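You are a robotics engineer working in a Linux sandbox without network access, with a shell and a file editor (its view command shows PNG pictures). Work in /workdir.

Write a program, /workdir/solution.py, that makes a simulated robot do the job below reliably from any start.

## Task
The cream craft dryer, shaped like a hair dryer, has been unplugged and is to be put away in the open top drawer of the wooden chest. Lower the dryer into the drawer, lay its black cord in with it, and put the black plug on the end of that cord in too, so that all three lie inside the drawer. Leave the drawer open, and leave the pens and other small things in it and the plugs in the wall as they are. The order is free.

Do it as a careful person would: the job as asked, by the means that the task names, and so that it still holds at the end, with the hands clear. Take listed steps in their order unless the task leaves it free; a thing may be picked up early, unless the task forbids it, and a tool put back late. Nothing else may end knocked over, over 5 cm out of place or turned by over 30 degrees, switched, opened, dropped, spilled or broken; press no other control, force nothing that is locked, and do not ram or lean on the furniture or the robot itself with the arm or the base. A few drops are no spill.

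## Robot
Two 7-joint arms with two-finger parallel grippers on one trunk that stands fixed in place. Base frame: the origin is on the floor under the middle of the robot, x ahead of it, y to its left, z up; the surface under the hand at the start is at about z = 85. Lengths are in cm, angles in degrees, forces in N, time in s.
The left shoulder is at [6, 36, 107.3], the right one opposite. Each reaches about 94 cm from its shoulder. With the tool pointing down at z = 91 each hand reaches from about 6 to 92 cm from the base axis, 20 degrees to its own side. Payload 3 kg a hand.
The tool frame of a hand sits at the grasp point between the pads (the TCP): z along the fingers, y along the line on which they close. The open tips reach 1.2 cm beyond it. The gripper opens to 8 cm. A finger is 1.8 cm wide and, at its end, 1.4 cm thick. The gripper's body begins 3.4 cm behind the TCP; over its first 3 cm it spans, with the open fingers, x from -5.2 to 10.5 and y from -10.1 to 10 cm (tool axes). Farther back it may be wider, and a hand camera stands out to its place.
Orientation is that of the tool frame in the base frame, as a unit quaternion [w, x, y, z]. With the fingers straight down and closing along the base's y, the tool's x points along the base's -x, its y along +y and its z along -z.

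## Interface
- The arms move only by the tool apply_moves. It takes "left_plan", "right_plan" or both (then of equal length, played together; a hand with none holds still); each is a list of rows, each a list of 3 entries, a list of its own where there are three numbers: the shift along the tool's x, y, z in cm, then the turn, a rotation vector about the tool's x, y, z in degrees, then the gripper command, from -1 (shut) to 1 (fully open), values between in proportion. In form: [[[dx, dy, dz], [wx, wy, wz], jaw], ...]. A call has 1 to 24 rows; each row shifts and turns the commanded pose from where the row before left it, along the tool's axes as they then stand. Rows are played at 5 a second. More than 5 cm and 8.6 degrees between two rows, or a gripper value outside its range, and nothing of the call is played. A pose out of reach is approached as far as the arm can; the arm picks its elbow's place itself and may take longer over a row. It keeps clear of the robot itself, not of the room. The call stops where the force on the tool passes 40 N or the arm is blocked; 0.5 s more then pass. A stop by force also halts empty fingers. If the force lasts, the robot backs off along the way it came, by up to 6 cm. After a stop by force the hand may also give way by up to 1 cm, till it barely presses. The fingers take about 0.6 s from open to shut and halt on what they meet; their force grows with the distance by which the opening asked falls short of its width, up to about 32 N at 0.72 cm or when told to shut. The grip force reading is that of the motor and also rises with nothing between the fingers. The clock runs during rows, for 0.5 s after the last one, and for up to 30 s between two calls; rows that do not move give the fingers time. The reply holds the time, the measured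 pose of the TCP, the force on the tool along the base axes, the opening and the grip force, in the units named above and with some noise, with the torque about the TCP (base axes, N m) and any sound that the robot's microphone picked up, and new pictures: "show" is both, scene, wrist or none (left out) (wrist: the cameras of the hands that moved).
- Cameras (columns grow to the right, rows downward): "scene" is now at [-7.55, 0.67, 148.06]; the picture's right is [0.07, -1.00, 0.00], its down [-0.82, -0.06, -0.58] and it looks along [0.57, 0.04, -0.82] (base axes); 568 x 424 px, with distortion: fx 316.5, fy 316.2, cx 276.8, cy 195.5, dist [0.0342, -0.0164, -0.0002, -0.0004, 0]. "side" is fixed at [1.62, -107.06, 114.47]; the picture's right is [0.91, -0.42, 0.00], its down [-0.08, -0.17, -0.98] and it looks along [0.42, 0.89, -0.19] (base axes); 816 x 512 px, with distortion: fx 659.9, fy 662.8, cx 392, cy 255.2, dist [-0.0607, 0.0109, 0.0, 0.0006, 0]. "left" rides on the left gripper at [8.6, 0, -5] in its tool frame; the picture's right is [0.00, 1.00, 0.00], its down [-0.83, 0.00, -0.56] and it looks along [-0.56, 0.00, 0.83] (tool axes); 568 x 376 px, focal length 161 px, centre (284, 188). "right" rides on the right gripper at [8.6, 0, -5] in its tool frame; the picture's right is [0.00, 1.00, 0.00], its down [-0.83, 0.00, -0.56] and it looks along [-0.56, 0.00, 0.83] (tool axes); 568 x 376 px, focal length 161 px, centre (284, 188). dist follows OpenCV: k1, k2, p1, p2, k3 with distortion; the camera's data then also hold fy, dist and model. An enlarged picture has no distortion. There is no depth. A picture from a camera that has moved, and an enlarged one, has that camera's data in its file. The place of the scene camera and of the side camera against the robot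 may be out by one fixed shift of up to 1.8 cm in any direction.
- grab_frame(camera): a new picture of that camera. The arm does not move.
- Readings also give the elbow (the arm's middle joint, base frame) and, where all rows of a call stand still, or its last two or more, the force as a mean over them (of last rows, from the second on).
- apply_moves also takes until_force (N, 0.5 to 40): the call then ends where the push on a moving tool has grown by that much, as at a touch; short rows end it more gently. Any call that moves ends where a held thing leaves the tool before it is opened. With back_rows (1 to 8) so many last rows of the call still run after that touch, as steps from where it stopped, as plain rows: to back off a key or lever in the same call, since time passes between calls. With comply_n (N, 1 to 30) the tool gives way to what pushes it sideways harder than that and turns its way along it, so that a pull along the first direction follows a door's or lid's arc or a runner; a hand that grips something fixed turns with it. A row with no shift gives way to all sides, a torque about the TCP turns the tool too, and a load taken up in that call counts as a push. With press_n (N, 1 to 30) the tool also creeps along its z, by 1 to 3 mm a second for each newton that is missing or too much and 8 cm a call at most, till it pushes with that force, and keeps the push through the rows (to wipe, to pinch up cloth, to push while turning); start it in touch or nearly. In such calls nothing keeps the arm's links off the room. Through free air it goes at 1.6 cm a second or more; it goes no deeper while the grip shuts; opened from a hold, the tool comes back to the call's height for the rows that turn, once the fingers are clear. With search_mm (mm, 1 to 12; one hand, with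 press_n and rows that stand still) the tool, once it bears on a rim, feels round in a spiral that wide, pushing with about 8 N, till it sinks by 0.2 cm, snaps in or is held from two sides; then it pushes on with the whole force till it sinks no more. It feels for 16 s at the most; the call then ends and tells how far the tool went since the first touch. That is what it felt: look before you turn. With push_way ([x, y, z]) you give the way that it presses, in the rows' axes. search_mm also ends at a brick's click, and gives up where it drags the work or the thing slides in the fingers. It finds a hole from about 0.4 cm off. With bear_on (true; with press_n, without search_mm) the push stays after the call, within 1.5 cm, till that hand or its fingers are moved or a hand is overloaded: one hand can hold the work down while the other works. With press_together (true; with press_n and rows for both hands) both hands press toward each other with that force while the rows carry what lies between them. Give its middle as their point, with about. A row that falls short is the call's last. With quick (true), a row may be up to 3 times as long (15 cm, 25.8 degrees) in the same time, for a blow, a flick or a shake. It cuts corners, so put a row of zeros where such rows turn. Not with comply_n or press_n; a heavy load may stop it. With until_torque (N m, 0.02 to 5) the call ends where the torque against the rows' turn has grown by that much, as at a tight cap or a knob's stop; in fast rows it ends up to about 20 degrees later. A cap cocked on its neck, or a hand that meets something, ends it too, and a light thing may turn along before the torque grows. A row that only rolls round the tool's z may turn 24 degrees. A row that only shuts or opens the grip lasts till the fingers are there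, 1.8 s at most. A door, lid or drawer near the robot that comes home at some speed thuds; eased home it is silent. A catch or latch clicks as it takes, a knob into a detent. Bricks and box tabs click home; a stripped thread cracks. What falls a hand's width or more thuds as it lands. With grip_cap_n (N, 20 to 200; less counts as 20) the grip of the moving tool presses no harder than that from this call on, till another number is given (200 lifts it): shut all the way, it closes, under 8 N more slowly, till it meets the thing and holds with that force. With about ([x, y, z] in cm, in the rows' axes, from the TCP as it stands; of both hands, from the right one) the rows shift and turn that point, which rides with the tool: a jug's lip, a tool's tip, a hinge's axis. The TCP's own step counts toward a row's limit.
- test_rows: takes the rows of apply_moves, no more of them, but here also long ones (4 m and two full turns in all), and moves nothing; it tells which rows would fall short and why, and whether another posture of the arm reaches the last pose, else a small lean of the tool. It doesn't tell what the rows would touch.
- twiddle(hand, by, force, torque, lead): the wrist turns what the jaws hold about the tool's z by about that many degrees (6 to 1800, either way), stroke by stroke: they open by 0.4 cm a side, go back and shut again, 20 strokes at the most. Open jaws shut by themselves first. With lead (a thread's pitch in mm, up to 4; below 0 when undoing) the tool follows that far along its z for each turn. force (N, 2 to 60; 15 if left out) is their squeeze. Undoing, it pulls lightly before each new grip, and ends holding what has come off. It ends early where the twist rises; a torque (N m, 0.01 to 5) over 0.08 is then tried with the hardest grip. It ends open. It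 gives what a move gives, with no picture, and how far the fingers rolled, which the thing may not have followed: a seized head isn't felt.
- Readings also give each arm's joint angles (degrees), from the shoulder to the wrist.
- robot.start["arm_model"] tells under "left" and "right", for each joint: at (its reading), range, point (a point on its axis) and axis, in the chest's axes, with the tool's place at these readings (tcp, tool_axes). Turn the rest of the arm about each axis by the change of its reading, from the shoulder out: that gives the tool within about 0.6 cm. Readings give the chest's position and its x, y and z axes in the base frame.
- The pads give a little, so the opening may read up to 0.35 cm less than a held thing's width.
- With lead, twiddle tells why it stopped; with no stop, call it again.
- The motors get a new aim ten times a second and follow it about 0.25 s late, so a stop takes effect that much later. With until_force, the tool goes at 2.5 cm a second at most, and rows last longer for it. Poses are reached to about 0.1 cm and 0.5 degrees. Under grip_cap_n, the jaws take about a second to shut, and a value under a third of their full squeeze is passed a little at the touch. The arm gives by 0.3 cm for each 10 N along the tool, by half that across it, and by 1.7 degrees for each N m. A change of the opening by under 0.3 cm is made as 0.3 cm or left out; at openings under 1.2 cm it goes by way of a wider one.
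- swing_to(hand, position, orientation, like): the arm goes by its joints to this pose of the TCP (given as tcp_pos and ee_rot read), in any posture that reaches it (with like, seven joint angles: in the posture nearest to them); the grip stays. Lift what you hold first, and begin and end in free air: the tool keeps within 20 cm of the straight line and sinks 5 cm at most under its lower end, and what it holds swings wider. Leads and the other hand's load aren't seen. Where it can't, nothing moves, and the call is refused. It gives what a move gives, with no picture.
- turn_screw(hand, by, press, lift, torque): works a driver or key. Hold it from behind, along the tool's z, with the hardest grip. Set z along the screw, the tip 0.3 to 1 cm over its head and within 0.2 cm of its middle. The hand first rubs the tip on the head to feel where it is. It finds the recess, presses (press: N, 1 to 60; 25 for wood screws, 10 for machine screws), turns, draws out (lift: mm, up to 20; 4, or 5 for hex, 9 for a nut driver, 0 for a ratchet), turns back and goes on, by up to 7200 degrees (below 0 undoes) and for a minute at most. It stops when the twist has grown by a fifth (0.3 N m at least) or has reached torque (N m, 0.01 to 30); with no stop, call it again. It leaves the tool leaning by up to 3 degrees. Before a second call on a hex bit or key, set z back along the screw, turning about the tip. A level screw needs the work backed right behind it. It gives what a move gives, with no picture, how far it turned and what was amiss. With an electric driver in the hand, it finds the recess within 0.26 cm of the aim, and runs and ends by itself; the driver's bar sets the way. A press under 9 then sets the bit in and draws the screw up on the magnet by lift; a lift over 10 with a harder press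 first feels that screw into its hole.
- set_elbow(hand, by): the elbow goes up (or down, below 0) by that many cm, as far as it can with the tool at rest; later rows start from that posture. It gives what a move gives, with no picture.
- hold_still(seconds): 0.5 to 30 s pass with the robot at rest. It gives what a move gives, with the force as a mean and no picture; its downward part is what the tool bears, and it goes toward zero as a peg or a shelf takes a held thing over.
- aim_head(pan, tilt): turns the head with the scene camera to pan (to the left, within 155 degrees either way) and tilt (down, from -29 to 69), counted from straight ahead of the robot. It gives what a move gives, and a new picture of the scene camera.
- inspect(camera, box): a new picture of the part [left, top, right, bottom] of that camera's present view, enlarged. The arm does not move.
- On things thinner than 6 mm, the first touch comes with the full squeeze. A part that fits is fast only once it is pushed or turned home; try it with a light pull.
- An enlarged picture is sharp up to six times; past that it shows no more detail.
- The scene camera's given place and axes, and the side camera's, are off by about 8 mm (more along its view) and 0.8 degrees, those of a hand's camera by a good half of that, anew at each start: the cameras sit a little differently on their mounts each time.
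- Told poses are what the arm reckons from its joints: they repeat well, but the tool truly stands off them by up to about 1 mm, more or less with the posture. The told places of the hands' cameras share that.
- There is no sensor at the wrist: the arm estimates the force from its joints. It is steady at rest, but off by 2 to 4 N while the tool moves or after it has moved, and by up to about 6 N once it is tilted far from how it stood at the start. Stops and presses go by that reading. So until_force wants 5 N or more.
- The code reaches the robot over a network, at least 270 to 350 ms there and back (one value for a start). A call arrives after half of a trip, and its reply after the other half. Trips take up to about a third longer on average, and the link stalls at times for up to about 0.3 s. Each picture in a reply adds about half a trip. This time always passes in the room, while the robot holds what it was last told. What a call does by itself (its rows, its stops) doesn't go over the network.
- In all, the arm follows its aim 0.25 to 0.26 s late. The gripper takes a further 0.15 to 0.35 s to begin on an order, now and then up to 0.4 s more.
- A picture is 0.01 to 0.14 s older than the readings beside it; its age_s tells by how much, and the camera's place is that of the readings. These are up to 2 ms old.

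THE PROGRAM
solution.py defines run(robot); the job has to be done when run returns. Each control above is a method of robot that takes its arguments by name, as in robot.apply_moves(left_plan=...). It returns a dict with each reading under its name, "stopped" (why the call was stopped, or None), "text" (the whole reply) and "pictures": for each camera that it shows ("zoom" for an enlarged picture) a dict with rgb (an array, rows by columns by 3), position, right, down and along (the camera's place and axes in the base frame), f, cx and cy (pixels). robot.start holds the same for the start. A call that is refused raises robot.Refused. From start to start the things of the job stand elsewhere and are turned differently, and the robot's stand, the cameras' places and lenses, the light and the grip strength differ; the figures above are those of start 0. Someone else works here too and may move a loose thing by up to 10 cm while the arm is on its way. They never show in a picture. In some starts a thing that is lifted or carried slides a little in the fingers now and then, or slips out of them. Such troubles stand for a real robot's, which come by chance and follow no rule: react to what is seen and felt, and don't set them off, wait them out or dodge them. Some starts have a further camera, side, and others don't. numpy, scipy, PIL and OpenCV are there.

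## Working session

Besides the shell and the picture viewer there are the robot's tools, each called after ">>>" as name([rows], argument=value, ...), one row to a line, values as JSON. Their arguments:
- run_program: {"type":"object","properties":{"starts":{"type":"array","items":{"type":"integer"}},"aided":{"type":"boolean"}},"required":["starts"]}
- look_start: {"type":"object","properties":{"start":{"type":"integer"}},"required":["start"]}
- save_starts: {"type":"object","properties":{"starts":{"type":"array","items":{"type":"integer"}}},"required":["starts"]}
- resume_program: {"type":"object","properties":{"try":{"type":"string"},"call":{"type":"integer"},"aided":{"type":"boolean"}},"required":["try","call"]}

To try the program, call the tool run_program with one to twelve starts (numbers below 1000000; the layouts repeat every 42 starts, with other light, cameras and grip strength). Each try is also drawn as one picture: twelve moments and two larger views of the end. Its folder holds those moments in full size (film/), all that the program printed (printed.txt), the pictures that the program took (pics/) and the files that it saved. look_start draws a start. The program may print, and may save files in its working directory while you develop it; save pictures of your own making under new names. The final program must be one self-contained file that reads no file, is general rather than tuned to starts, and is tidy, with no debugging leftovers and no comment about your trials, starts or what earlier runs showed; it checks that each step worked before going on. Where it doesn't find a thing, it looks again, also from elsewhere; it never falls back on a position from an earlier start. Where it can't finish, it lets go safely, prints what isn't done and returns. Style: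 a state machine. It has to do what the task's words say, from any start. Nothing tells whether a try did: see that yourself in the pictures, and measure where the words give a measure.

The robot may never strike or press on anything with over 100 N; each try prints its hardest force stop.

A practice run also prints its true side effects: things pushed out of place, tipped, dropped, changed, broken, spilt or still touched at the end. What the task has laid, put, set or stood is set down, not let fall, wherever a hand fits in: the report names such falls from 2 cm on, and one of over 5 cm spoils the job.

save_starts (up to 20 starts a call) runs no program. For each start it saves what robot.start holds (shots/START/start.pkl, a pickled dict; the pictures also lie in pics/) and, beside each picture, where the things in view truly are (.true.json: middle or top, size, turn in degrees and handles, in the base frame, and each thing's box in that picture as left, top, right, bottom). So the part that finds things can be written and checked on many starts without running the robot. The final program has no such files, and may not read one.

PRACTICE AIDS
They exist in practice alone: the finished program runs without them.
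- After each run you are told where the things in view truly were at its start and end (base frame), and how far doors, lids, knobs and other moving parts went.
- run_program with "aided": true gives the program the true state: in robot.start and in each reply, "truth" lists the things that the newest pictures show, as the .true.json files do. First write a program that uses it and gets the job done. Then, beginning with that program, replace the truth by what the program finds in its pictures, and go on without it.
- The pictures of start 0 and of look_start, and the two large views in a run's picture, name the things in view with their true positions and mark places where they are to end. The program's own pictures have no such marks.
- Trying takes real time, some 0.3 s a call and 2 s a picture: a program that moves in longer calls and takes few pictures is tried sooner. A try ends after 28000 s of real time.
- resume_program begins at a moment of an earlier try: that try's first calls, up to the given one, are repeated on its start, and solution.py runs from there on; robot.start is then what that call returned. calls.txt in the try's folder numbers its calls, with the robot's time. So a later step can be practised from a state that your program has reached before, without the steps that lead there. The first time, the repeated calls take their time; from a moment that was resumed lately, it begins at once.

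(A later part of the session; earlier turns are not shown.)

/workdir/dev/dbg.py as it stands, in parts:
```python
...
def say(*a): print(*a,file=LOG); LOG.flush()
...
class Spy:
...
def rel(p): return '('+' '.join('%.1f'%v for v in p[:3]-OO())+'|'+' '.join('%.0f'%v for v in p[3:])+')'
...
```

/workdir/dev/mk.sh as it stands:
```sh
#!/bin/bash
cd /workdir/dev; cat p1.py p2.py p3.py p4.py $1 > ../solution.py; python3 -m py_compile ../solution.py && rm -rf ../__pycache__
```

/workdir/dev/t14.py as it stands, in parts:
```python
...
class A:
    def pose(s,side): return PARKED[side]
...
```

>>> run_program(starts=[40,41,37,86,91,97,102,107,113,118,133,155], aided=false)

```text
start 40: the program ran to its end; ended at 138 s after 55 calls; force stops 0; side effects: none; picture: runs/037_start40/film.png
truly, at the start (base frame, cm): craft dryer middle [77.5, -15.1, 90.9], turned 0.0 degrees; top craft chest drawer inside top [49.2, 10.0, 63.6], turned -90.0 degrees; craft dryer cord middle [57.1, -1.8, 83.4]; craft dryer plug middle [56.6, 18.2, 87.0], turned 178.0 degrees; light box power button middle [63.8, -24.5, 87.2], slid to -0.0 (shut 0.0, open 0.2); dryer switch middle [73.8, -17.8, 91.5], slid to 0.0 (shut 0.0, open 1.4); rubber stamp middle [65.0, 50.0, 88.9], turned 0.0 degrees; desk lamp middle [80.9, 40.0, 107.8], turned -90.0 degrees; light box middle [77.8, -8.0, 86.1], turned -90.0 degrees; top craft chest drawer middle [42.5, 10.0, 68.1], slid to 30.0 (shut 0.0, open 39.3); art brush middle [61.3, 18.5, 64.0], turned -89.0 degrees; pencil middle [40.5, 31.2, 63.9], turned -121.0 degrees
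truly, at the end (base frame, cm): craft dryer middle [49.3, -13.2, 67.2], turned 0.0 degrees; top craft chest drawer inside top [49.2, 10.0, 63.6], turned -90.0 degrees; craft dryer cord middle [38.7, 5.3, 64.4]; craft dryer plug middle [49.4, 32.0, 65.6], turned -156.0 degrees; rubber stamp middle [65.0, 50.0, 88.9], turned 0.0 degrees
truly, parts that move: light box power button slides from 0 (shut) to 2 (open) mm: -0 at the start, -0 to -0 on the way, -0 at the end; dryer switch slides from 0 (shut) to 14 (open) mm: 0 at the start, 0 to 0 on the way, 0 at the end; top craft chest drawer slides from 0 (shut) to 393 (open) mm: 300 at the start, 300 to 300 on the way, 300 at the end; desk lamp switch slides from 0 (shut) to 2 (open) mm: -0 at the start, -0 to -0 on the way, -0 at the end; middle craft chest drawer slides from 0 (shut) to 393 (open) mm: 0 at the start, 0 to 0 on the way, 0 at the end
Done: the dryer, its cord and its plug lie inside the drawer.

start 41: the program ran to its end; ended at 189 s after 81 calls; force stops 0; side effects: none; picture: runs/037_start41/film.png
truly, at the start (base frame, cm): craft dryer middle [77.5, -10.1, 90.9], turned 0.0 degrees; top craft chest drawer inside top [49.2, 15.0, 63.6], turned -90.0 degrees; craft dryer cord middle [72.7, 7.0, 87.8]; craft dryer plug middle [86.6, 30.7, 87.1], turned 89.0 degrees; light box power button middle [63.8, -19.5, 87.2], slid to -0.0 (shut 0.0, open 0.2); dryer switch middle [73.8, -12.8, 91.5], slid to 0.0 (shut 0.0, open 1.4); rubber stamp middle [65.0, 55.0, 88.9], turned 0.0 degrees; desk lamp middle [80.9, 45.0, 107.8], turned -90.0 degrees; light box middle [77.8, -3.0, 86.1], turned -90.0 degrees; art brush middle [61.3, 23.5, 64.0], turned -89.0 degrees; top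 craft chest drawer middle [42.5, 15.0, 68.1], slid to 30.0 (shut 0.0, open 39.3); eraser middle [60.8, 47.0, 64.1], turned -61.0 degrees; pencil middle [40.5, 36.2, 63.9], turned -121.0 degrees
truly, at the end (base frame, cm): craft dryer middle [49.2, -7.7, 67.2], turned 1.0 degrees; top craft chest drawer inside top [49.2, 15.0, 63.6], turned -90.0 degrees; craft dryer cord middle [40.1, 10.2, 64.8]; craft dryer plug middle [49.4, 38.3, 65.6], turned 89.0 degrees; rubber stamp middle [65.0, 55.0, 88.9], turned 0.0 degrees
truly, parts that move: light box power button slides from 0 (shut) to 2 (open) mm: -0 at the start, -0 to -0 on the way, -0 at the end; dryer switch slides from 0 (shut) to 14 (open) mm: 0 at the start, 0 to 0 on the way, 0 at the end; top craft chest drawer slides from 0 (shut) to 393 (open) mm: 300 at the start, 300 to 300 on the way, 300 at the end; desk lamp switch slides from 0 (shut) to 2 (open) mm: -0 at the start, -0 to -0 on the way, -0 at the end; middle craft chest drawer slides from 0 (shut) to 393 (open) mm: 0 at the start, 0 to 0 on the way, 0 at the end
Done: the dryer, its cord and its plug lie inside the drawer.

start 37: the program ran to its end; ended at 128 s after 55 calls; force stops 0; side effects: none; picture: runs/037_start37/film.png
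truly, at the start (base frame, cm): craft dryer middle [82.5, -10.1, 90.9], turned 0.0 degrees; top craft chest drawer inside top [54.2, 15.0, 63.6], turned -90.0 degrees; craft dryer cord middle [65.4, 2.1, 87.1]; craft dryer plug middle [69.0, 28.7, 87.1], turned 39.0 degrees; light box power button middle [68.8, -19.5, 87.2], slid to -0.0 (shut 0.0, open 0.2); dryer switch middle [78.8, -12.8, 91.5], slid to 0.0 (shut 0.0, open 1.4); rubber stamp middle [70.0, 55.0, 88.9], turned 0.0 degrees; desk lamp middle [85.9, 45.0, 107.8], turned -90.0 degrees; top craft chest drawer middle [47.5, 15.0, 68.1], slid to 30.0 (shut 0.0, open 39.3); light box middle [82.8, -3.0, 86.1], turned -90.0 degrees; art brush middle [66.3, 23.5, 64.0], turned -89.0 degrees; pencil middle [45.5, 36.2, 63.9], turned -121.0 degrees; desk fan vanes middle [86.1, -54.0, 111.5], turned to 0.0 degrees (shut 0.0, open 180.0); marker pen middle [55.4, 9.4, 64.5], turned -88.0 degrees
truly, at the end (base frame, cm): craft dryer middle [54.2, -8.1, 67.2], turned 0.0 degrees; top craft chest drawer inside top [54.2, 15.0, 63.6], turned -90.0 degrees; craft dryer cord middle [49.6, 10.9, 65.1]; craft dryer plug middle [55.7, 40.2, 65.7], turned 71.0 degrees
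truly, parts that move: light box power button slides from 0 (shut) to 2 (open) mm: -0 at the start, -0 to -0 on the way, -0 at the end; dryer switch slides from 0 (shut) to 14 (open) mm: 0 at the start, 0 to 0 on the way, 0 at the end; top craft chest drawer slides from 0 (shut) to 393 (open) mm: 300 at the start, 300 to 300 on the way, 300 at the end; desk fan vanes turns from 0 (shut) to 180 (open) degrees: 0 at the start, 0 to 0 on the way, 0 at the end; desk lamp switch slides from 0 (shut) to 2 (open) mm: -0 at the start, -0 to -0 on the way, -0 at the end; middle craft chest drawer slides from 0 (shut) to 393 (open) mm: 0 at the start, 0 to 0 on the way, 0 at the end
Done: the dryer, its cord and its plug lie inside the drawer.

start 86: the program ran to its end; ended at 155 s after 68 calls; force stops 0; side effects: none; picture: runs/037_start86/film.png
truly, at the start (base frame, cm): craft dryer middle [82.5, -15.1, 90.9], turned 0.0 degrees; top craft chest drawer inside top [54.2, 10.0, 63.6], turned -90.0 degrees; craft dryer cord middle [73.1, 2.5, 87.1]; craft dryer plug middle [78.8, 23.9, 86.9], turned 99.0 degrees; light box power button middle [68.8, -24.5, 87.2], slid to -0.0 (shut 0.0, open 0.2); rubber stamp middle [70.0, 50.0, 88.9], turned 0.0 degrees; dryer switch middle [78.8, -17.8, 91.5], slid to 0.0 (shut 0.0, open 1.4); desk lamp middle [85.9, 40.0, 107.8], turned -90.0 degrees; top craft chest drawer middle [47.5, 10.0, 68.1], slid to 30.0 (shut 0.0, open 39.3); art brush middle [66.3, 18.5, 64.0], turned -89.0 degrees; pencil middle [45.5, 31.2, 63.9], turned -121.0 degrees; marker pen middle [55.4, 4.4, 64.5], turned -88.0 degrees; light box middle [82.8, -8.0, 86.1], turned -90.0 degrees
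truly, at the end (base frame, cm): craft dryer middle [54.7, -13.3, 67.2], turned 0.0 degrees; top craft chest drawer inside top [54.2, 10.0, 63.6], turned -90.0 degrees; craft dryer cord middle [48.5, 6.5, 64.3]; craft dryer plug middle [54.2, 31.3, 65.5], turned 121.0 degrees
truly, parts that move: light box power button slides from 0 (shut) to 2 (open) mm: -0 at the start, -0 to -0 on the way, -0 at the end; dryer switch slides from 0 (shut) to 14 (open) mm: 0 at the start, 0 to 0 on the way, 0 at the end; top craft chest drawer slides from 0 (shut) to 393 (open) mm: 300 at the start, 300 to 300 on the way, 300 at the end; desk lamp switch slides from 0 (shut) to 2 (open) mm: -0 at the start, -0 to -0 on the way, -0 at the end; middle craft chest drawer slides from 0 (shut) to 393 (open) mm: 0 at the start, 0 to 0 on the way, 0 at the end
Done: the dryer, its cord and its plug lie inside the drawer.

start 91: the program ran to its end; ended at 166 s after 73 calls; force stops 0; side effects: none; picture: runs/037_start91/film.png
truly, at the start (base frame, cm): craft dryer middle [77.5, -10.1, 90.9], turned 0.0 degrees; top craft chest drawer inside top [49.2, 15.0, 63.6], turned -90.0 degrees; craft dryer cord middle [57.1, 6.8, 84.2]; craft dryer plug middle [56.8, 37.1, 86.6], turned -114.0 degrees; rubber stamp middle [65.0, 55.0, 88.9], turned 0.0 degrees; desk fan vanes middle [81.1, -54.0, 111.5], turned to 0.0 degrees (shut 0.0, open 180.0); desk fan speed dial middle [78.3, -54.0, 89.7], turned to 0.0 degrees (shut 0.0, open 120.0); top craft chest drawer middle [42.5, 15.0, 68.1], slid to 30.0 (shut 0.0, open 39.3)
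truly, at the end (base frame, cm): craft dryer middle [49.3, -8.4, 67.2], turned -2.0 degrees; top craft chest drawer inside top [49.2, 15.0, 63.6], turned -90.0 degrees; craft dryer cord middle [37.8, 10.7, 64.3]; craft dryer plug middle [50.7, 40.1, 65.7], turned -128.0 degrees; rubber stamp middle [65.0, 55.0, 88.9], turned 0.0 degrees; pencil middle [39.9, 38.2, 63.9], turned -127.0 degrees
truly, parts that move: desk fan vanes turns from 0 (shut) to 180 (open) degrees: 0 at the start, 0 to 0 on the way, 0 at the end; desk fan speed dial turns from 0 (shut) to 120 (open) degrees: 0 at the start, 0 to 0 on the way, 0 at the end; top craft chest drawer slides from 0 (shut) to 393 (open) mm: 300 at the start, 300 to 300 on the way, 300 at the end; light box power button slides from 0 (shut) to 2 (open) mm: -0 at the start, -0 to -0 on the way, -0 at the end; dryer switch slides from 0 (shut) to 14 (open) mm: 0 at the start, 0 to 0 on the way, 0 at the end; desk lamp switch slides from 0 (shut) to 2 (open) mm: -0 at the start, -0 to -0 on the way, -0 at the end; middle craft chest drawer slides from 0 (shut) to 393 (open) mm: 0 at the start, 0 to 0 on the way, 0 at the end
Done: the dryer, its cord and its plug lie inside the drawer.

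start 97: the program ran to its end; ended at 153 s after 96 calls; force stops 0; side effects: none; picture: runs/037_start97/film.png
truly, at the start (base frame, cm): craft dryer middle [77.5, -15.1, 90.9], turned 0.0 degrees; top craft chest drawer inside top [49.2, 10.0, 63.6], turned -90.0 degrees; craft dryer cord middle [75.7, 2.3, 87.3]; craft dryer plug middle [87.2, 27.3, 86.9], turned 89.0 degrees; dryer switch middle [73.8, -17.8, 91.5], slid to 0.0 (shut 0.0, open 1.4); light box power button middle [63.8, -24.5, 87.2], slid to -0.0 (shut 0.0, open 0.2); light box middle [77.8, -8.0, 86.1], turned -90.0 degrees; rubber stamp middle [65.0, 50.0, 88.9], turned 0.0 degrees; desk lamp middle [80.9, 40.0, 107.8], turned -90.0 degrees; desk lamp switch middle [88.1, 35.3, 87.2], slid to -0.0 (shut 0.0, open 0.2); desk fan vanes middle [81.1, -59.0, 111.5], turned to 0.0 degrees (shut 0.0, open 180.0); top craft chest drawer middle [42.5, 10.0, 68.1], slid to 30.0 (shut 0.0, open 39.3); light box plug middle [103.8, -24.0, 100.0], turned -90.0 degrees; art brush middle [61.3, 18.5, 64.0], turned -89.0 degrees
truly, at the end (base frame, cm): craft dryer middle [77.5, -15.1, 90.9], turned 0.0 degrees; top craft chest drawer inside top [49.2, 10.0, 63.6], turned -90.0 degrees; craft dryer cord middle [63.3, -0.2, 87.2]; craft dryer plug middle [65.0, 23.2, 86.9], turned 88.0 degrees; top craft chest drawer middle [42.5, 10.0, 68.1], slid to 30.0 (shut 0.0, open 39.3); rubber stamp middle [65.0, 50.0, 88.9], turned 0.0 degrees; pencil middle [40.5, 31.2, 63.9], turned -121.0 degrees; marker pen middle [50.4, 4.4, 64.5], turned -88.0 degrees; art brush middle [61.3, 18.5, 64.0], turned -89.0 degrees
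truly, parts that move: dryer switch slides from 0 (shut) to 14 (open) mm: 0 at the start, 0 to 0 on the way, 0 at the end; light box power button slides from 0 (shut) to 2 (open) mm: -0 at the start, -0 to -0 on the way, -0 at the end; desk lamp switch slides from 0 (shut) to 2 (open) mm: -0 at the start, -0 to -0 on the way, -0 at the end; desk fan vanes turns from 0 (shut) to 180 (open) degrees: 0 at the start, 0 to 0 on the way, 0 at the end; top craft chest drawer slides from 0 (shut) to 393 (open) mm: 300 at the start, 300 to 300 on the way, 300 at the end
Not done. Not seen inside the drawer: cord, dryer, plug

start 102: the program ran to its end; ended at 131 s after 55 calls; force stops 0; side effects: none; picture: runs/037_start102/film.png
truly, at the start (base frame, cm): craft dryer middle [77.5, -10.1, 90.9], turned 0.0 degrees; top craft chest drawer inside top [49.2, 15.0, 63.6], turned -90.0 degrees; craft dryer cord middle [61.1, -1.7, 86.6]; craft dryer plug middle [72.1, 29.9, 87.1], turned 2.0 degrees; dryer switch middle [73.8, -12.8, 91.5], slid to 0.0 (shut 0.0, open 1.4); light box power button middle [63.8, -19.5, 87.2], slid to -0.0 (shut 0.0, open 0.2); light box middle [77.8, -3.0, 86.1], turned -90.0 degrees; desk lamp middle [80.9, 45.0, 107.8], turned -90.0 degrees; rubber stamp middle [65.0, 55.0, 88.9], turned 0.0 degrees; light box plug middle [103.8, -19.0, 100.0], turned -90.0 degrees; light box cord middle [100.0, -14.0, 87.8]; desk fan vanes middle [81.1, -54.0, 111.5], turned to 0.0 degrees (shut 0.0, open 180.0); desk lamp switch middle [88.1, 40.3, 87.2], slid to -0.0 (shut 0.0, open 0.2); desk fan speed dial middle [78.3, -54.0, 89.7], turned to 0.0 degrees (shut 0.0, open 120.0); desk fan middle [85.3, -54.0, 104.9],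 turned -90.0 degrees; eraser middle [51.9, -12.1, 64.1], turned -91.0 degrees
truly, at the end (base frame, cm): craft dryer middle [49.3, -7.6, 67.2], turned 0.0 degrees; top craft chest drawer inside top [49.2, 15.0, 63.6], turned -90.0 degrees; craft dryer cord middle [43.7, 7.2, 64.5]; craft dryer plug middle [50.0, 39.6, 65.6], turned 55.0 degrees; rubber stamp middle [65.0, 55.0, 88.9], turned 0.0 degrees
truly, parts that move: dryer switch slides from 0 (shut) to 14 (open) mm: 0 at the start, 0 to 0 on the way, 0 at the end; light box power button slides from 0 (shut) to 2 (open) mm: -0 at the start, -0 to -0 on the way, -0 at the end; desk fan vanes turns from 0 (shut) to 180 (open) degrees: 0 at the start, 0 to 0 on the way, 0 at the end; desk lamp switch slides from 0 (shut) to 2 (open) mm: -0 at the start, -0 to -0 on the way, -0 at the end; desk fan speed dial turns from 0 (shut) to 120 (open) degrees: 0 at the start, 0 to 0 on the way, 0 at the end; top craft chest drawer slides from 0 (shut) to 393 (open) mm: 300 at the start, 300 to 300 on the way, 300 at the end; middle craft chest drawer slides from 0 (shut) to 393 (open) mm: 0 at the start, 0 to 0 on the way, 0 at the end
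Done: the dryer, its cord and its plug lie inside the drawer.

start 107: the program ran to its end; ended at 137 s after 55 calls; force stops 0; side effects: none; picture: runs/037_start107/film.png
truly, at the start (base frame, cm): craft dryer middle [77.5, -15.1, 90.9], turned 0.0 degrees; top craft chest drawer inside top [49.2, 10.0, 63.6], turned -90.0 degrees; craft dryer cord middle [59.5, -5.2, 86.1]; craft dryer plug middle [67.8, 26.6, 87.1], turned -11.0 degrees; light box power button middle [63.8, -24.5, 87.2], slid to -0.0 (shut 0.0, open 0.2); dryer switch middle [73.8, -17.8, 91.5], slid to 0.0 (shut 0.0, open 1.4); rubber stamp middle [65.0, 50.0, 88.9], turned 0.0 degrees; top craft chest drawer middle [42.5, 10.0, 68.1], slid to 30.0 (shut 0.0, open 39.3); light box middle [77.8, -8.0, 86.1], turned -90.0 degrees; desk lamp middle [80.9, 40.0, 107.8], turned -90.0 degrees; pencil middle [40.5, 31.2, 63.9], turned -121.0 degrees; art brush middle [61.3, 18.5, 64.0], turned -89.0 degrees
truly, at the end (base frame, cm): craft dryer middle [49.7, -12.7, 67.2], turned 0.0 degrees; top craft chest drawer inside top [49.2, 10.0, 63.6], turned -90.0 degrees; craft dryer cord middle [43.0, 3.3, 66.1]; craft dryer plug middle [52.9, 37.6, 65.3], turned 4.0 degrees; rubber stamp middle [65.0, 50.0, 88.9], turned 0.0 degrees
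truly, parts that move: light box power button slides from 0 (shut) to 2 (open) mm: -0 at the start, -0 to -0 on the way, -0 at the end; dryer switch slides from 0 (shut) to 14 (open) mm: 0 at the start, 0 to 0 on the way, 0 at the end; top craft chest drawer slides from 0 (shut) to 393 (open) mm: 300 at the start, 300 to 300 on the way, 300 at the end; desk lamp switch slides from 0 (shut) to 2 (open) mm: -0 at the start, -0 to -0 on the way, -0 at the end
Done: the dryer, its cord and its plug lie inside the drawer.

start 113: the program ran to its end; ended at 132 s after 55 calls; force stops 0; side effects: none; picture: runs/037_start113/film.png
truly, at the start (base frame, cm): craft dryer middle [77.5, -5.1, 90.9], turned 0.0 degrees; top craft chest drawer inside top [49.2, 20.0, 63.6], turned -90.0 degrees; craft dryer cord middle [58.5, 9.5, 85.1]; craft dryer plug middle [63.8, 31.7, 87.0], turned -155.0 degrees; light box power button middle [63.8, -14.5, 87.2], slid to -0.0 (shut 0.0, open 0.2); dryer switch middle [73.8, -7.8, 91.5], slid to 0.0 (shut 0.0, open 1.4); light box middle [77.8, 2.0, 86.1], turned -90.0 degrees; rubber stamp middle [65.0, 60.0, 88.9], turned 0.0 degrees; desk lamp middle [80.9, 50.0, 107.8], turned -90.0 degrees; desk lamp switch middle [88.1, 45.3, 87.2], slid to -0.0 (shut 0.0, open 0.2); light box plug middle [103.8, -14.0, 100.0], turned -90.0 degrees; light box cord middle [100.0, -9.0, 87.8]; eraser middle [51.9, -7.1, 64.1], turned -91.0 degrees; desk fan vanes middle [81.1, -49.0, 111.5], turned to 0.0 degrees (shut 0.0, open 180.0); desk fan speed dial middle [78.3, -49.0, 89.7], turned to 0.0 degrees (shut 0.0, open 120.0); highlighter middle [61.1, 4.7, 64.4], turned -95.0 degrees
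truly, at the end (base frame, cm): craft dryer middle [49.3, -3.0, 67.2], turned 1.0 degrees; top craft chest drawer inside top [49.2, 20.0, 63.6], turned -90.0 degrees; craft dryer cord middle [37.2, 14.5, 64.3]; craft dryer plug middle [49.0, 44.1, 65.7], turned -127.0 degrees; rubber stamp middle [65.0, 60.0, 88.9], turned 0.0 degrees; pencil middle [40.4, 41.2, 63.9], turned -119.0 degrees
truly, parts that move: light box power button slides from 0 (shut) to 2 (open) mm: -0 at the start, -0 to -0 on the way, -0 at the end; dryer switch slides from 0 (shut) to 14 (open) mm: 0 at the start, 0 to 0 on the way, 0 at the end; desk lamp switch slides from 0 (shut) to 2 (open) mm: -0 at the start, -0 to -0 on the way, -0 at the end; desk fan vanes turns from 0 (shut) to 180 (open) degrees: 0 at the start, 0 to 0 on the way, 0 at the end; desk fan speed dial turns from 0 (shut) to 120 (open) degrees: 0 at the start, 0 to 0 on the way, 0 at the end; top craft chest drawer slides from 0 (shut) to 393 (open) mm: 300 at the start, 300 to 300 on the way, 300 at the end; middle craft chest drawer slides from 0 (shut) to 393 (open) mm: 0 at the start, 0 to 0 on the way, 0 at the end
Done: the dryer, its cord and its plug lie inside the drawer.

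start 118: the program ran to its end; ended at 131 s after 55 calls; force stops 0; side effects: none; picture: runs/037_start118/film.png
truly, at the start (base frame, cm): craft dryer middle [77.5, -15.1, 90.9], turned 0.0 degrees; top craft chest drawer inside top [49.2, 10.0, 63.6], turned -90.0 degrees; craft dryer cord middle [66.7, 1.5, 87.0]; craft dryer plug middle [71.1, 22.9, 86.9], turned 119.0 degrees; dryer switch middle [73.8, -17.8, 91.5], slid to 0.0 (shut 0.0, open 1.4); light box power button middle [63.8, -24.5, 87.2], slid to -0.0 (shut 0.0, open 0.2); rubber stamp middle [65.0, 50.0, 88.9], turned 0.0 degrees; desk lamp middle [80.9, 40.0, 107.8], turned -90.0 degrees; light box middle [77.8, -8.0, 86.1], turned -90.0 degrees; desk lamp switch middle [88.1, 35.3, 87.2], slid to -0.0 (shut 0.0, open 0.2); desk fan vanes middle [81.1, -59.0, 111.5], turned to 0.0 degrees (shut 0.0, open 180.0); light box plug middle [103.8, -24.0, 100.0], turned -90.0 degrees; eraser middle [60.8, 42.0, 64.1], turned -61.0 degrees; desk fan middle [85.3, -59.0, 104.9], turned -90.0 degrees; desk fan speed dial middle [78.3, -59.0, 89.7], turned to 0.0 degrees (shut 0.0, open 120.0); pencil middle [40.5, 31.2, 63.9], turned -121.0 degrees
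truly, at the end (base frame, cm): craft dryer middle [49.4, -12.7, 67.2], turned 1.0 degrees; top craft chest drawer inside top [49.2, 10.0, 63.6], turned -90.0 degrees; craft dryer cord middle [44.1, 6.9, 64.2]; craft dryer plug middle [49.7, 31.6, 65.5], turned 128.0 degrees; rubber stamp middle [65.0, 50.0, 88.9], turned 0.0 degrees
truly, parts that move: dryer switch slides from 0 (shut) to 14 (open) mm: 0 at the start, 0 to 0 on the way, 0 at the end; light box power button slides from 0 (shut) to 2 (open) mm: -0 at the start, -0 to -0 on the way, -0 at the end; desk lamp switch slides from 0 (shut) to 2 (open) mm: -0 at the start, -0 to -0 on the way, -0 at the end; desk fan vanes turns from 0 (shut) to 180 (open) degrees: 0 at the start, 0 to 0 on the way, 0 at the end; desk fan speed dial turns from 0 (shut) to 120 (open) degrees: 0 at the start, 0 to 0 on the way, 0 at the end; top craft chest drawer slides from 0 (shut) to 393 (open) mm: 300 at the start, 300 to 300 on the way, 300 at the end; middle craft chest drawer slides from 0 (shut) to 393 (open) mm: 0 at the start, 0 to 0 on the way, 0 at the end
Done: the dryer, its cord and its plug lie inside the drawer.

start 133: the program ran to its end; ended at 138 s after 59 calls; force stops 0; side effects: none; picture: runs/037_start133/film.png
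truly, at the start (base frame, cm): craft dryer middle [77.5, -10.1, 90.9], turned 0.0 degrees; top craft chest drawer inside top [49.2, 15.0, 63.6], turned -90.0 degrees; craft dryer cord middle [57.1, 6.8, 84.2]; craft dryer plug middle [56.8, 37.1, 86.6], turned -114.0 degrees; light box power button middle [63.8, -19.5, 87.2], slid to -0.0 (shut 0.0, open 0.2); dryer switch middle [73.8, -12.8, 91.5], slid to 0.0 (shut 0.0, open 1.4); light box middle [77.8, -3.0, 86.1], turned -90.0 degrees; rubber stamp middle [65.0, 55.0, 88.9], turned 0.0 degrees; desk lamp middle [80.9, 45.0, 107.8], turned -90.0 degrees
truly, at the end (base frame, cm): craft dryer middle [49.3, -8.3, 67.2], turned 1.0 degrees; top craft chest drawer inside top [49.2, 15.0, 63.6], turned -90.0 degrees; craft dryer cord middle [37.2, 10.4, 64.3]; craft dryer plug middle [49.5, 39.1, 65.6], turned -130.0 degrees; rubber stamp middle [65.0, 55.0, 88.9], turned 0.0 degrees; pencil middle [39.2, 38.6, 63.9], turned -130.0 degrees
truly, parts that move: light box power button slides from 0 (shut) to 2 (open) mm: -0 at the start, -0 to -0 on the way, -0 at the end; dryer switch slides from 0 (shut) to 14 (open) mm: 0 at the start, 0 to 0 on the way, 0 at the end; top craft chest drawer slides from 0 (shut) to 393 (open) mm: 300 at the start, 300 to 300 on the way, 300 at the end; desk lamp switch slides from 0 (shut) to 2 (open) mm: -0 at the start, -0 to -0 on the way, -0 at the end; middle craft chest drawer slides from 0 (shut) to 393 (open) mm: 0 at the start, 0 to 0 on the way, 0 at the end
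Done: the dryer, its cord and its plug lie inside the drawer.

start 155: the program ran to its end; ended at 166 s after 68 calls; force stops 0; side effects: none; picture: runs/037_start155/film.png
truly, at the start (base frame, cm): craft dryer middle [77.5, -5.1, 90.9], turned 0.0 degrees; top craft chest drawer inside top [49.2, 20.0, 63.6], turned -90.0 degrees; craft dryer cord middle [58.5, 9.5, 85.1]; craft dryer plug middle [63.8, 31.7, 87.0], turned -155.0 degrees; dryer switch middle [73.8, -7.8, 91.5], slid to 0.0 (shut 0.0, open 1.4); light box power button middle [63.8, -14.5, 87.2], slid to -0.0 (shut 0.0, open 0.2); light box middle [77.8, 2.0, 86.1], turned -90.0 degrees; rubber stamp middle [65.0, 60.0, 88.9], turned 0.0 degrees; light box plug middle [103.8, -14.0, 100.0], turned -90.0 degrees; desk lamp middle [80.9, 50.0, 107.8], turned -90.0 degrees; light box cord middle [100.0, -9.0, 87.8]
truly, at the end (base frame, cm): craft dryer middle [49.1, -3.4, 67.2], turned 0.0 degrees; top craft chest drawer inside top [49.2, 20.0, 63.6], turned -90.0 degrees; craft dryer cord middle [37.0, 14.0, 64.3]; craft dryer plug middle [48.9, 43.4, 65.7], turned -127.0 degrees; rubber stamp middle [65.0, 60.0, 88.9], turned 0.0 degrees; pencil middle [40.3, 41.4, 63.9], turned -119.0 degrees
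truly, parts that move: dryer switch slides from 0 (shut) to 14 (open) mm: 0 at the start, 0 to 0 on the way, 0 at the end; light box power button slides from 0 (shut) to 2 (open) mm: -0 at the start, -0 to -0 on the way, -0 at the end; top craft chest drawer slides from 0 (shut) to 393 (open) mm: 300 at the start, 300 to 300 on the way, 300 at the end; desk lamp switch slides from 0 (shut) to 2 (open) mm: -0 at the start, -0 to -0 on the way, -0 at the end; middle craft chest drawer slides from 0 (shut) to 393 (open) mm: 0 at the start, 0 to 0 on the way, 0 at the end
Done: the dryer, its cord and its plug lie inside the drawer.
```

View /workdir/runs/037_start97/film.png

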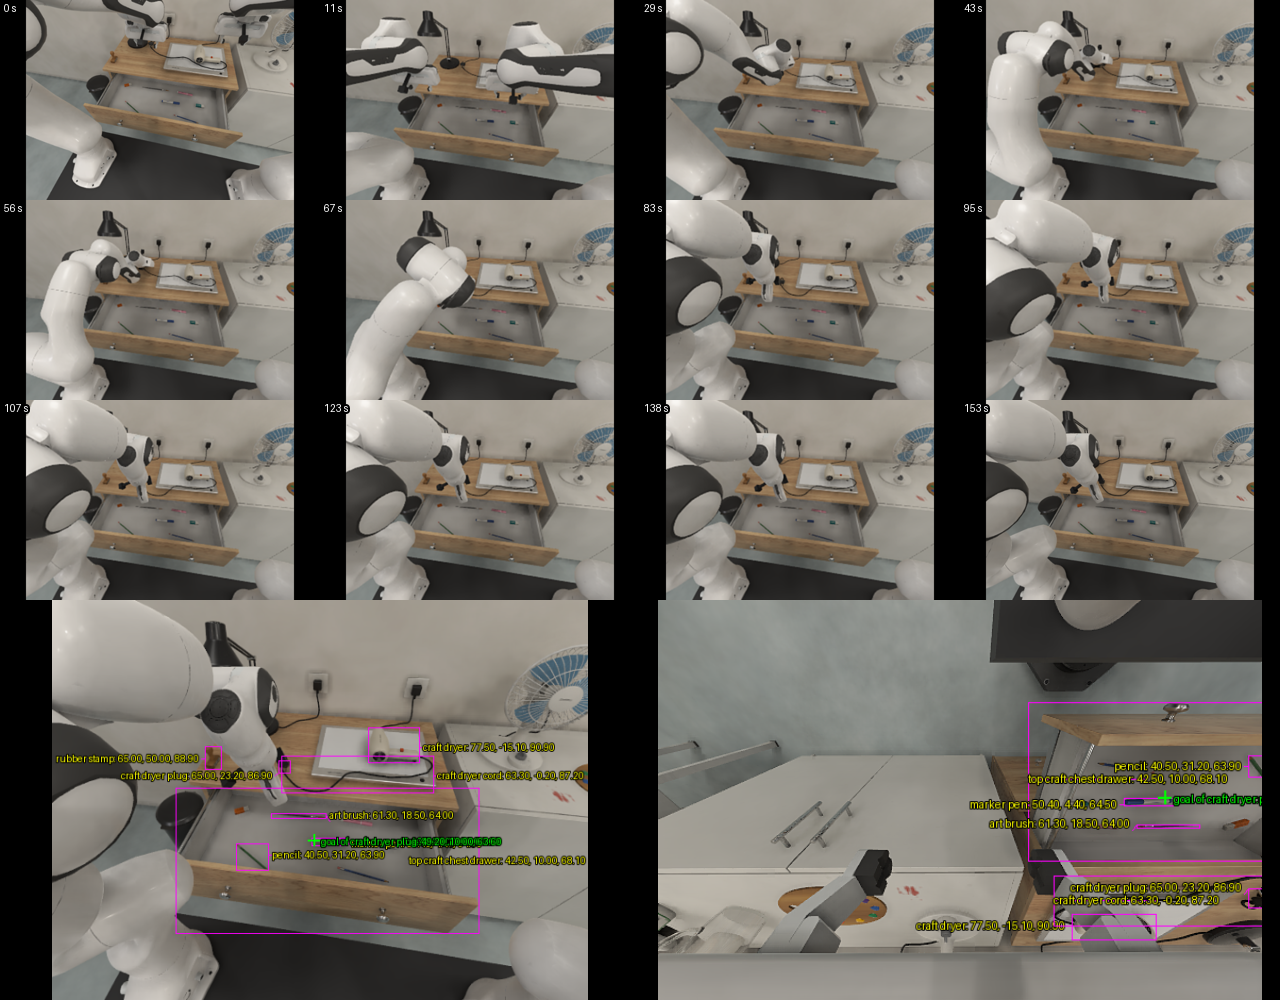

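```bash
cd /workdir/runs/037_start97; ls pics | grep png | tr '\n' ' '; echo; cut -c1-110 calls.txt | sed -n 1,100p
```

```text
000_left.png 000_right.png 000_scene.png 000_side.png 002_scene.png 004_left.png 005_right.png 008_left.png 009_right.png 011_left.png 012_right.png 015_zoom.png 019_left.png 020_zoom.png 023_left.png 024_zoom.png 027_left.png 028_zoom.png 031_left.png 032_zoom.png 049_left.png 050_zoom.png 058_left.png 059_zoom.png 065_left.png 066_zoom.png 072_left.png 073_zoom.png 079_left.png 080_zoom.png 086_left.png 087_zoom.png 093_left.png 094_zoom.png 100_left.png 101_zoom.png 107_left.png 108_zoom.png 114_left.png 115_zoom.png 
1 3.3 s apply_moves
2 4.7 s aim_head
3 8.3 s apply_moves
4 8.6 s grab_frame
5 9.1 s grab_frame
6 10.9 s apply_moves
7 11.2 s grab_frame
8 11.9 s grab_frame
9 14.7 s apply_moves
10 15.0 s grab_frame
11 15.6 s grab_frame
12 19.7 s apply_moves
13 21.4 s inspect
14 28.9 s apply_moves
15 31.6 s apply_moves
16 31.9 s grab_frame
17 32.5 s inspect
18 37.1 s apply_moves
19 37.4 s grab_frame
20 37.9 s inspect
21 43.1 s apply_moves
22 43.4 s grab_frame
23 43.8 s inspect
24 48.5 s apply_moves
25 48.8 s grab_frame
26 49.3 s inspect
27 52.5 s apply_moves
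28 55.7 s apply_moves
29 58.0 s apply_moves
30 62.4 s apply_moves
31 64.6 s apply_moves
32 65.9 s hold_still
33 67.5 s apply_moves
34 68.7 s apply_moves
35 70.3 s apply_moves
36 73.2 s apply_moves
37 74.5 s apply_moves
38 75.8 s apply_moves
39 76.0 s grab_frame
40 76.6 s inspect
41 82.7 s apply_moves
42 84.2 s apply_moves
43 85.4 s apply_moves
44 87.0 s apply_moves
45 88.0 s apply_moves
46 88.3 s grab_frame
47 88.8 s inspect
48 91.7 s apply_moves
49 92.9 s apply_moves
50 94.5 s apply_moves
51 95.5 s apply_moves
52 95.8 s grab_frame
53 96.3 s inspect
54 99.4 s apply_moves
55 100.6 s apply_moves
56 102.2 s apply_moves
57 103.2 s apply_moves
58 103.5 s grab_frame
59 104.0 s inspect
60 107.4 s apply_moves
61 108.6 s apply_moves
62 110.2 s apply_moves
63 111.2 s apply_moves
64 111.5 s grab_frame
65 112.0 s inspect
66 115.4 s apply_moves
67 116.6 s apply_moves
68 118.2 s apply_moves
69 119.2 s apply_moves
70 119.5 s grab_frame
71 120.0 s inspect
72 123.0 s apply_moves
73 124.2 s apply_moves
74 125.6 s apply_moves
75 126.6 s apply_moves
76 126.9 s grab_frame
77 127.4 s inspect
78 130.5 s apply_moves
79 131.7 s apply_moves
80 133.3 s apply_moves
81 134.3 s apply_moves
82 134.6 s grab_frame
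83 135.1 s inspect
84 138.2 s apply_moves
85 139.4 s apply_moves
86 141.4 s apply_moves
87 142.4 s apply_moves
88 142.7 s grab_frame
89 143.2 s inspect
90 146.3 s apply_moves
91 147.5 s apply_moves
92 149.1 s apply_moves
93 150.1 s apply_moves
94 150.4 s grab_frame
95 150.9 s inspect
96 152.8 s apply_moves
```

```bash
cd /workdir/runs/037_start97; ls; cat printed.txt; cd /workdir/dev; cat logs.sh; cat > dbg2.py <<'E'

_g=Spy.__getattr__
def _ga(s,n):
    f=_g(s,n)
    def h(**k):
        o=f(**k)
        if n in('apply_moves','swing_to','set_elbow'):
            for side in('left','right'):
                if side+'_plan' in k or k.get('hand')==side:
                    J.arms.reading,old=o,J.arms.reading
                    say('   ',s.n,n[:5],side[0],rel(J.arms.pose(side)),'q',np.round(o[side+'_joint angles']).astype(int).tolist(),'e',np.round(o[side+'_elbow']).astype(int).tolist(),'w',o[side+'_width'],(o['stopped'] or '')[:150])
                    J.arms.reading=old
        return o
    return h
Spy.__getattr__=_ga
E
./mk.sh "dbg.py dbg2.py"
```

```text
calls.txt
film
film.png
pics
printed.txt
solution.py
Not done. Not seen inside the drawer: cord, dryer, plug
#!/bin/bash
cd /workdir; for d in runs/$1_start*; do echo "== $d"; cat $d/log.txt; grep -v '^Done' $d/printed.txt; done
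```

>>> run_program(starts=[97], aided=true)

```text
start 97: the program ran to its end; ended at 226 s after 105 calls; force stops 0; side effects: none; picture: runs/038_start97/film.png
truly, at the start (base frame, cm): craft dryer middle [77.5, -15.1, 90.9], turned 0.0 degrees; top craft chest drawer inside top [49.2, 10.0, 63.6], turned -90.0 degrees; craft dryer cord middle [75.7, 2.3, 87.3]; craft dryer plug middle [87.2, 27.3, 86.9], turned 89.0 degrees; dryer switch middle [73.8, -17.8, 91.5], slid to 0.0 (shut 0.0, open 1.4); light box power button middle [63.8, -24.5, 87.2], slid to -0.0 (shut 0.0, open 0.2); light box middle [77.8, -8.0, 86.1], turned -90.0 degrees; rubber stamp middle [65.0, 50.0, 88.9], turned 0.0 degrees; desk lamp middle [80.9, 40.0, 107.8], turned -90.0 degrees; desk lamp switch middle [88.1, 35.3, 87.2], slid to -0.0 (shut 0.0, open 0.2); desk fan vanes middle [81.1, -59.0, 111.5], turned to 0.0 degrees (shut 0.0, open 180.0); top craft chest drawer middle [42.5, 10.0, 68.1], slid to 30.0 (shut 0.0, open 39.3); light box plug middle [103.8, -24.0, 100.0], turned -90.0 degrees; art brush middle [61.3, 18.5, 64.0], turned -89.0 degrees
truly, at the end (base frame, cm): craft dryer middle [48.7, -11.7, 67.2], turned 2.0 degrees; top craft chest drawer inside top [49.2, 10.0, 63.6], turned -90.0 degrees; craft dryer cord middle [42.5, 6.4, 64.5]; craft dryer plug middle [48.7, 33.8, 65.5], turned 96.0 degrees; rubber stamp middle [65.0, 50.0, 88.9], turned 0.0 degrees
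truly, parts that move: dryer switch slides from 0 (shut) to 14 (open) mm: 0 at the start, 0 to 0 on the way, 0 at the end; light box power button slides from 0 (shut) to 2 (open) mm: -0 at the start, -0 to -0 on the way, -0 at the end; desk lamp switch slides from 0 (shut) to 2 (open) mm: -0 at the start, -0 to -0 on the way, -0 at the end; desk fan vanes turns from 0 (shut) to 180 (open) degrees: 0 at the start, 0 to 0 on the way, 0 at the end; top craft chest drawer slides from 0 (shut) to 393 (open) mm: 300 at the start, 300 to 300 on the way, 300 at the end
Done: the dryer, its cord and its plug lie inside the drawer.
```

```bash
cd /workdir; cat runs/038_start97/log.txt | cut -c1-200 | sed -n 1,75p; cat > solution.py <<'E'
def run(robot):
    print(robot.start["text"][:1500])
E
```

```text
    1 apply l (27.9 55.0 104.0|0 0 -0) q [-16, -52, -25, 164, -21, 67, -23] e [-14, 34, 133] w 8.0 
    1 apply r (27.9 -54.9 104.0|0 -0 0) q [-17, -52, -24, 164, -20, 67, -24] e [-14, -34, 133] w 8.0 
    3 apply l (-9.0 20.0 23.0|0 -11 0) q [7, -20, 3, 137, 3, 74, 9] e [3, 36, 140] w 8.0 
    3 apply r (-8.7 -20.1 23.0|-0 -11 -0) q [12, -10, 17, 126, 8, 73, 26] e [8, -33, 140] w 8.0 
    6 apply l (-18.0 26.0 23.0|0 -4 0) q [5, -44, -2, 156, -1, 72, 4] e [-10, 38, 136] w 8.0 
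    6 apply r (-17.8 -14.1 22.9|-0 -4 0) q [18, -22, 24, 138, 12, 66, 35] e [0, -34, 139] w 8.0 
    9 apply l (-6.2 14.1 23.0|-0 -13 -0) q [10, -12, 6, 128, 5, 76, 14] e [8, 35, 140] w 8.0 
    9 apply r (-6.0 -25.9 23.1|0 -13 -0) q [9, -9, 12, 125, 6, 76, 18] e [9, -34, 140] w 8.0 
    12 apply l (-25.7 46.5 19.0|0 0 0) q [-16, -51, -24, 164, -20, 66, -23] e [-14, 34, 133] w 8.0 
    12 apply r (-25.9 -63.4 18.8|-0 -0 0) q [-17, -51, -24, 164, -20, 66, -24] e [-14, -33, 133] w 8.0 
    14 apply l (28.5 15.0 12.2|38 15 15) q [-7, 47, 28, 71, -44, 60, 70] e [34, 36, 124] w 6.2 
    17 apply l (31.8 16.3 5.7|38 15 15) q [-4, 58, 25, 60, -45, 58, 68] e [37, 35, 118] w 6.2 
    20 apply l (-10.1 15.9 16.8|38 15 15) q [-10, -29, 31, 157, -7, 39, 62] e [-2, 30, 138] w 6.2 
    21 apply l (-10.1 16.8 17.0|-136 39 3) q [8, -31, -2, 168, -61, 9, -72] e [-3, 37, 139] w 6.2 
    22 apply l (25.6 17.2 8.9|-180 45 0) q [0, 36, 0, 99, -69, 0, -111] e [31, 36, 128] w 6.2 
    25 apply l (29.5 17.2 5.3|-180 45 0) q [0, 46, 1, 89, -67, 1, -113] e [34, 36, 123] w 6.2 
    28 apply l (29.4 17.1 5.2|-181 45 0) q [0, 46, 1, 89, -67, 1, -114] e [34, 36, 123] w 6.2 
    29 apply l (32.7 17.0 2.0|-181 45 0) q [-3, 55, 5, 78, -64, 4, -121] e [37, 37, 119] w 6.2 
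    30 apply l (32.7 17.0 2.0|-181 45 0) q [-3, 55, 5, 78, -64, 4, -121] e [37, 37, 119] w 3.56 
  plug (32.6 17.1 2.0|-181 45 0) off [0.7 0.  0.1] w 3.56 
    31 apply l (9.8 13.2 4.8|-181 45 0) q [10, 21, -2, 120, -136, 8, -39] e [25, 33, 134] w 3.56 
    32 apply l (9.8 13.2 2.1|-181 45 -0) q [8, 24, 2, 119, -140, 10, -35] e [26, 33, 133] w 3.56 stopped in row 9 (left hand): the force on the tool changed by as much as was asked; the commanded pose
    34 apply l (9.9 13.2 2.1|-181 45 0) q [8, 24, 2, 119, -140, 10, -35] e [26, 33, 133] w 5.16 
    35 apply l (9.0 13.2 3.0|-181 45 0) q [8, 22, 1, 121, -140, 10, -35] e [25, 33, 133] w 5.16 
    36 apply l (9.0 13.2 3.0|-181 45 0) q [8, 22, 1, 121, -140, 10, -35] e [25, 33, 133] w 7.96 
    37 apply l (-10.1 13.1 17.0|-181 45 0) q [16, -27, -6, 163, -94, 9, -82] e [-1, 39, 139] w 7.96 
    38 apply l (-9.1 19.5 22.5|-14 -7 -0) q [18, -21, -9, 139, -2, 69, -3] e [3, 38, 140] w 7.96 
    39 apply l (-9.1 20.0 23.1|0 -11 0) q [16, -19, -7, 135, -1, 74, 9] e [4, 38, 140] w 7.96 
    42 apply l (9.2 13.9 12.4|4 -0 -0) q [15, 14, -4, 115, 1, 51, 14] e [21, 32, 136] w 6.16 
    45 apply l (10.0 13.5 6.0|4 -0 -0) q [15, 21, -3, 115, 2, 44, 14] e [25, 32, 134] w 6.16 
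    48 apply l (10.0 13.5 6.4|-1 -0 0) q [14, 21, -2, 115, 1, 44, 10] e [25, 32, 134] w 6.16 
    49 apply l (9.8 13.4 1.8|-1 0 0) q [16, 26, -4, 116, 3, 39, 9] e [26, 31, 132] w 6.16 
    50 apply l (9.8 13.5 1.8|-1 0 0) q [16, 26, -4, 116, 2, 39, 9] e [26, 31, 132] w 3.56 
  plug (9.9 13.5 1.8|-1 0 0) off [ 0.7  0.  -0.1] w 3.56 
  STOP 51 109.7 stopped in row 4 (left hand): the held thing left the tool;  ('l', [10.0, 13.1, 6.0], [-2.0, -0.7, -0.8], 1.96)
    51 apply l (10.0 13.1 6.0|-1 4 -0) q [17, 20, -5, 118, 1, 38, 11] e [24, 31, 134] w 1.96 stopped in row 4 (left hand): the held thing left the tool; the commanded pose is now the measured one
    53 apply l (9.8 13.1 7.2|-1 4 -0) q [17, 19, -5, 118, 1, 39, 11] e [23, 31, 135] w 0.0 
    54 apply l (9.8 13.1 7.2|-1 4 -0) q [17, 19, -5, 118, 1, 39, 11] e [23, 31, 135] w 7.96 
    55 apply l (-10.1 13.0 17.0|-1 4 -0) q [19, -22, -1, 151, -2, 47, 19] e [2, 38, 140] w 7.96 
    56 apply l (-9.1 20.0 23.1|0 -11 -0) q [16, -19, -8, 135, -1, 74, 9] e [4, 38, 140] w 7.96 
    59 apply l (10.8 14.6 12.4|5 -0 -0) q [14, 17, -4, 111, 2, 52, 14] e [23, 32, 135] w 6.16 
    62 apply l (11.3 14.2 6.0|5 0 0) q [14, 23, -4, 112, 2, 44, 15] e [25, 32, 133] w 6.16 
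    65 apply l (11.3 14.3 6.4|0 -0 -0) q [14, 23, -3, 112, 2, 46, 10] e [25, 32, 133] w 6.16 
    66 apply l (11.4 14.2 1.8|0 0 0) q [13, 27, -2, 113, 2, 40, 10] e [27, 31, 132] w 6.16 
    67 apply l (11.4 14.2 1.8|0 0 0) q [13, 27, -2, 113, 2, 40, 10] e [27, 31, 132] w 3.56 
  plug (11.3 14.2 1.8|0 0 0) off [ 0.7 -0.  -0.1] w 3.56 
    68 apply l (9.9 13.1 6.0|0 4 -0) q [15, 20, -3, 118, 0, 38, 12] e [24, 32, 134] w 3.56 
    69 apply r (20.4 -19.4 16.5|-2 10 -0) q [8, 35, 18, 81, -17, 58, 32] e [30, -30, 129] w 8.0 
    71 apply r (21.3 -20.1 12.5|-0 10 0) q [7, 38, 18, 82, -18, 53, 31] e [31, -30, 127] w 8.0 
    73 apply r (22.3 -20.0 6.6|-0 10 -0) q [9, 44, 16, 80, -19, 49, 31] e [33, -30, 124] w 8.0 
    74 apply r (22.3 -20.1 6.6|-0 10 -0) q [9, 44, 16, 80, -20, 49, 31] e [33, -30, 124] w 7.2 
  dryer (22.3 -20.1 6.6|-0 10 0) off [0.1 0.  0.4] w 7.2 
    75 apply r (13.1 -17.3 10.2|0 10 -0) q [10, 28, 18, 101, -18, 44, 37] e [27, -30, 131] w 7.16 
    76 apply l (-10.1 23.7 9.0|0 4 0) q [11, -16, -8, 159, -5, 33, 7] e [6, 37, 140] w 3.56 
    76 apply r (-9.9 -17.4 8.9|0 10 -0) q [14, -1, 23, 144, -12, 30, 47] e [12, -31, 139] w 7.16 
    77 apply l (-6.3 23.6 -15.1|0 4 0) q [4, 35, 0, 145, 6, -4, -1] e [31, 34, 128] w 3.56 
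    77 apply r (-6.4 -17.2 -13.2|1 10 -0) q [26, 38, 3, 129, -54, 8, 80] e [29, -24, 127] w 7.1 
    78 apply r (-6.3 -17.3 -14.5|1 10 -1) q [27, 40, 1, 127, -54, 8, 80] e [30, -24, 126] w 7.1 stopped in row 6 (right hand): the force on the tool changed by as much as was asked; the commanded pose
    80 apply r (-6.0 -17.2 -15.1|1 10 -1) q [28, 41, 0, 126, -54, 7, 81] e [30, -23, 126] w 7.1 stopped in row 5 (right hand): the force on the tool changed by as much as was asked; the commanded pose
    82 apply r (-6.1 -17.3 -15.2|1 10 -1) q [28, 41, 0, 127, -54, 7, 81] e [30, -23, 126] w 7.1 stopped in row 2 (right hand): the force on the tool changed by as much as was asked; the commanded pose
    84 apply l (-6.0 23.7 -19.6|0 4 0) q [4, 44, 0, 141, 6, -8, -1] e [34, 34, 124] w 3.56 stopped in row 14 (left hand): the force on the tool changed by as much as was asked; the commanded pose now 
  rel l (-6.0 23.7 -19.6|0 4 0)   pencil0 0.5 0;
    87 apply l (-6.0 23.6 -19.5|0 4 -0) q [3, 44, 1, 141, 5, -8, -2] e [34, 34, 124] w 5.16 
    88 apply l (-6.1 23.7 -18.4|0 4 -0) q [3, 42, 1, 142, 5, -8, -2] e [33, 34, 126] w 5.16 
    89 apply l (-6.1 23.7 -18.4|0 4 -0) q [3, 42, 1, 142, 5, -8, -2] e [33, 34, 126] w 7.96 
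    90 apply l (-10.2 23.6 15.0|0 4 -0) q [9, -24, -6, 156, -3, 44, 6] e [1, 38, 140] w 7.96 
  rel r (-6.1 -17.3 -15.1|1 10 -0)   pencil0 0.5 0;
    92 apply r (-6.1 -17.3 -15.1|1 10 -0) q [27, 41, 0, 127, -54, 6, 81] e [30, -23, 126] w 8.0 
    93 apply r (-10.0 -17.3 15.0|1 10 -0) q [13, -9, 25, 142, -4, 39, 40] e [8, -32, 140] w 8.0 
    94 apply l (-9.1 19.9 23.0|-0 -11 0) q [12, -19, -3, 135, 0, 74, 8] e [4, 37, 140] w 7.96 
    97 apply r (-8.9 -20.0 23.1|0 -11 0) q [12, -7, 18, 123, 8, 73, 27] e [9, -33, 140] w 8.0 
    99 apply l (-18.3 25.9 23.0|0 -4 -0) q [7, -42, -6, 155, -4, 71, 4] e [-9, 39, 136] w 7.96 
    99 apply r (-17.9 -14.1 22.9|0 -4 -0) q [18, -18, 25, 134, 10, 65, 37] e [3, -33, 140] w 8.0 
    102 apply l (-6.0 13.8 22.9|-0 -13 -0) q [14, -10, 0, 126, 3, 76, 13] e [9, 35, 140] w 7.96 
    102 apply r (-6.0 -25.9 22.9|0 -13 0) q [9, -5, 14, 121, 7, 76, 20] e [11, -33, 139] w 8.0 
```

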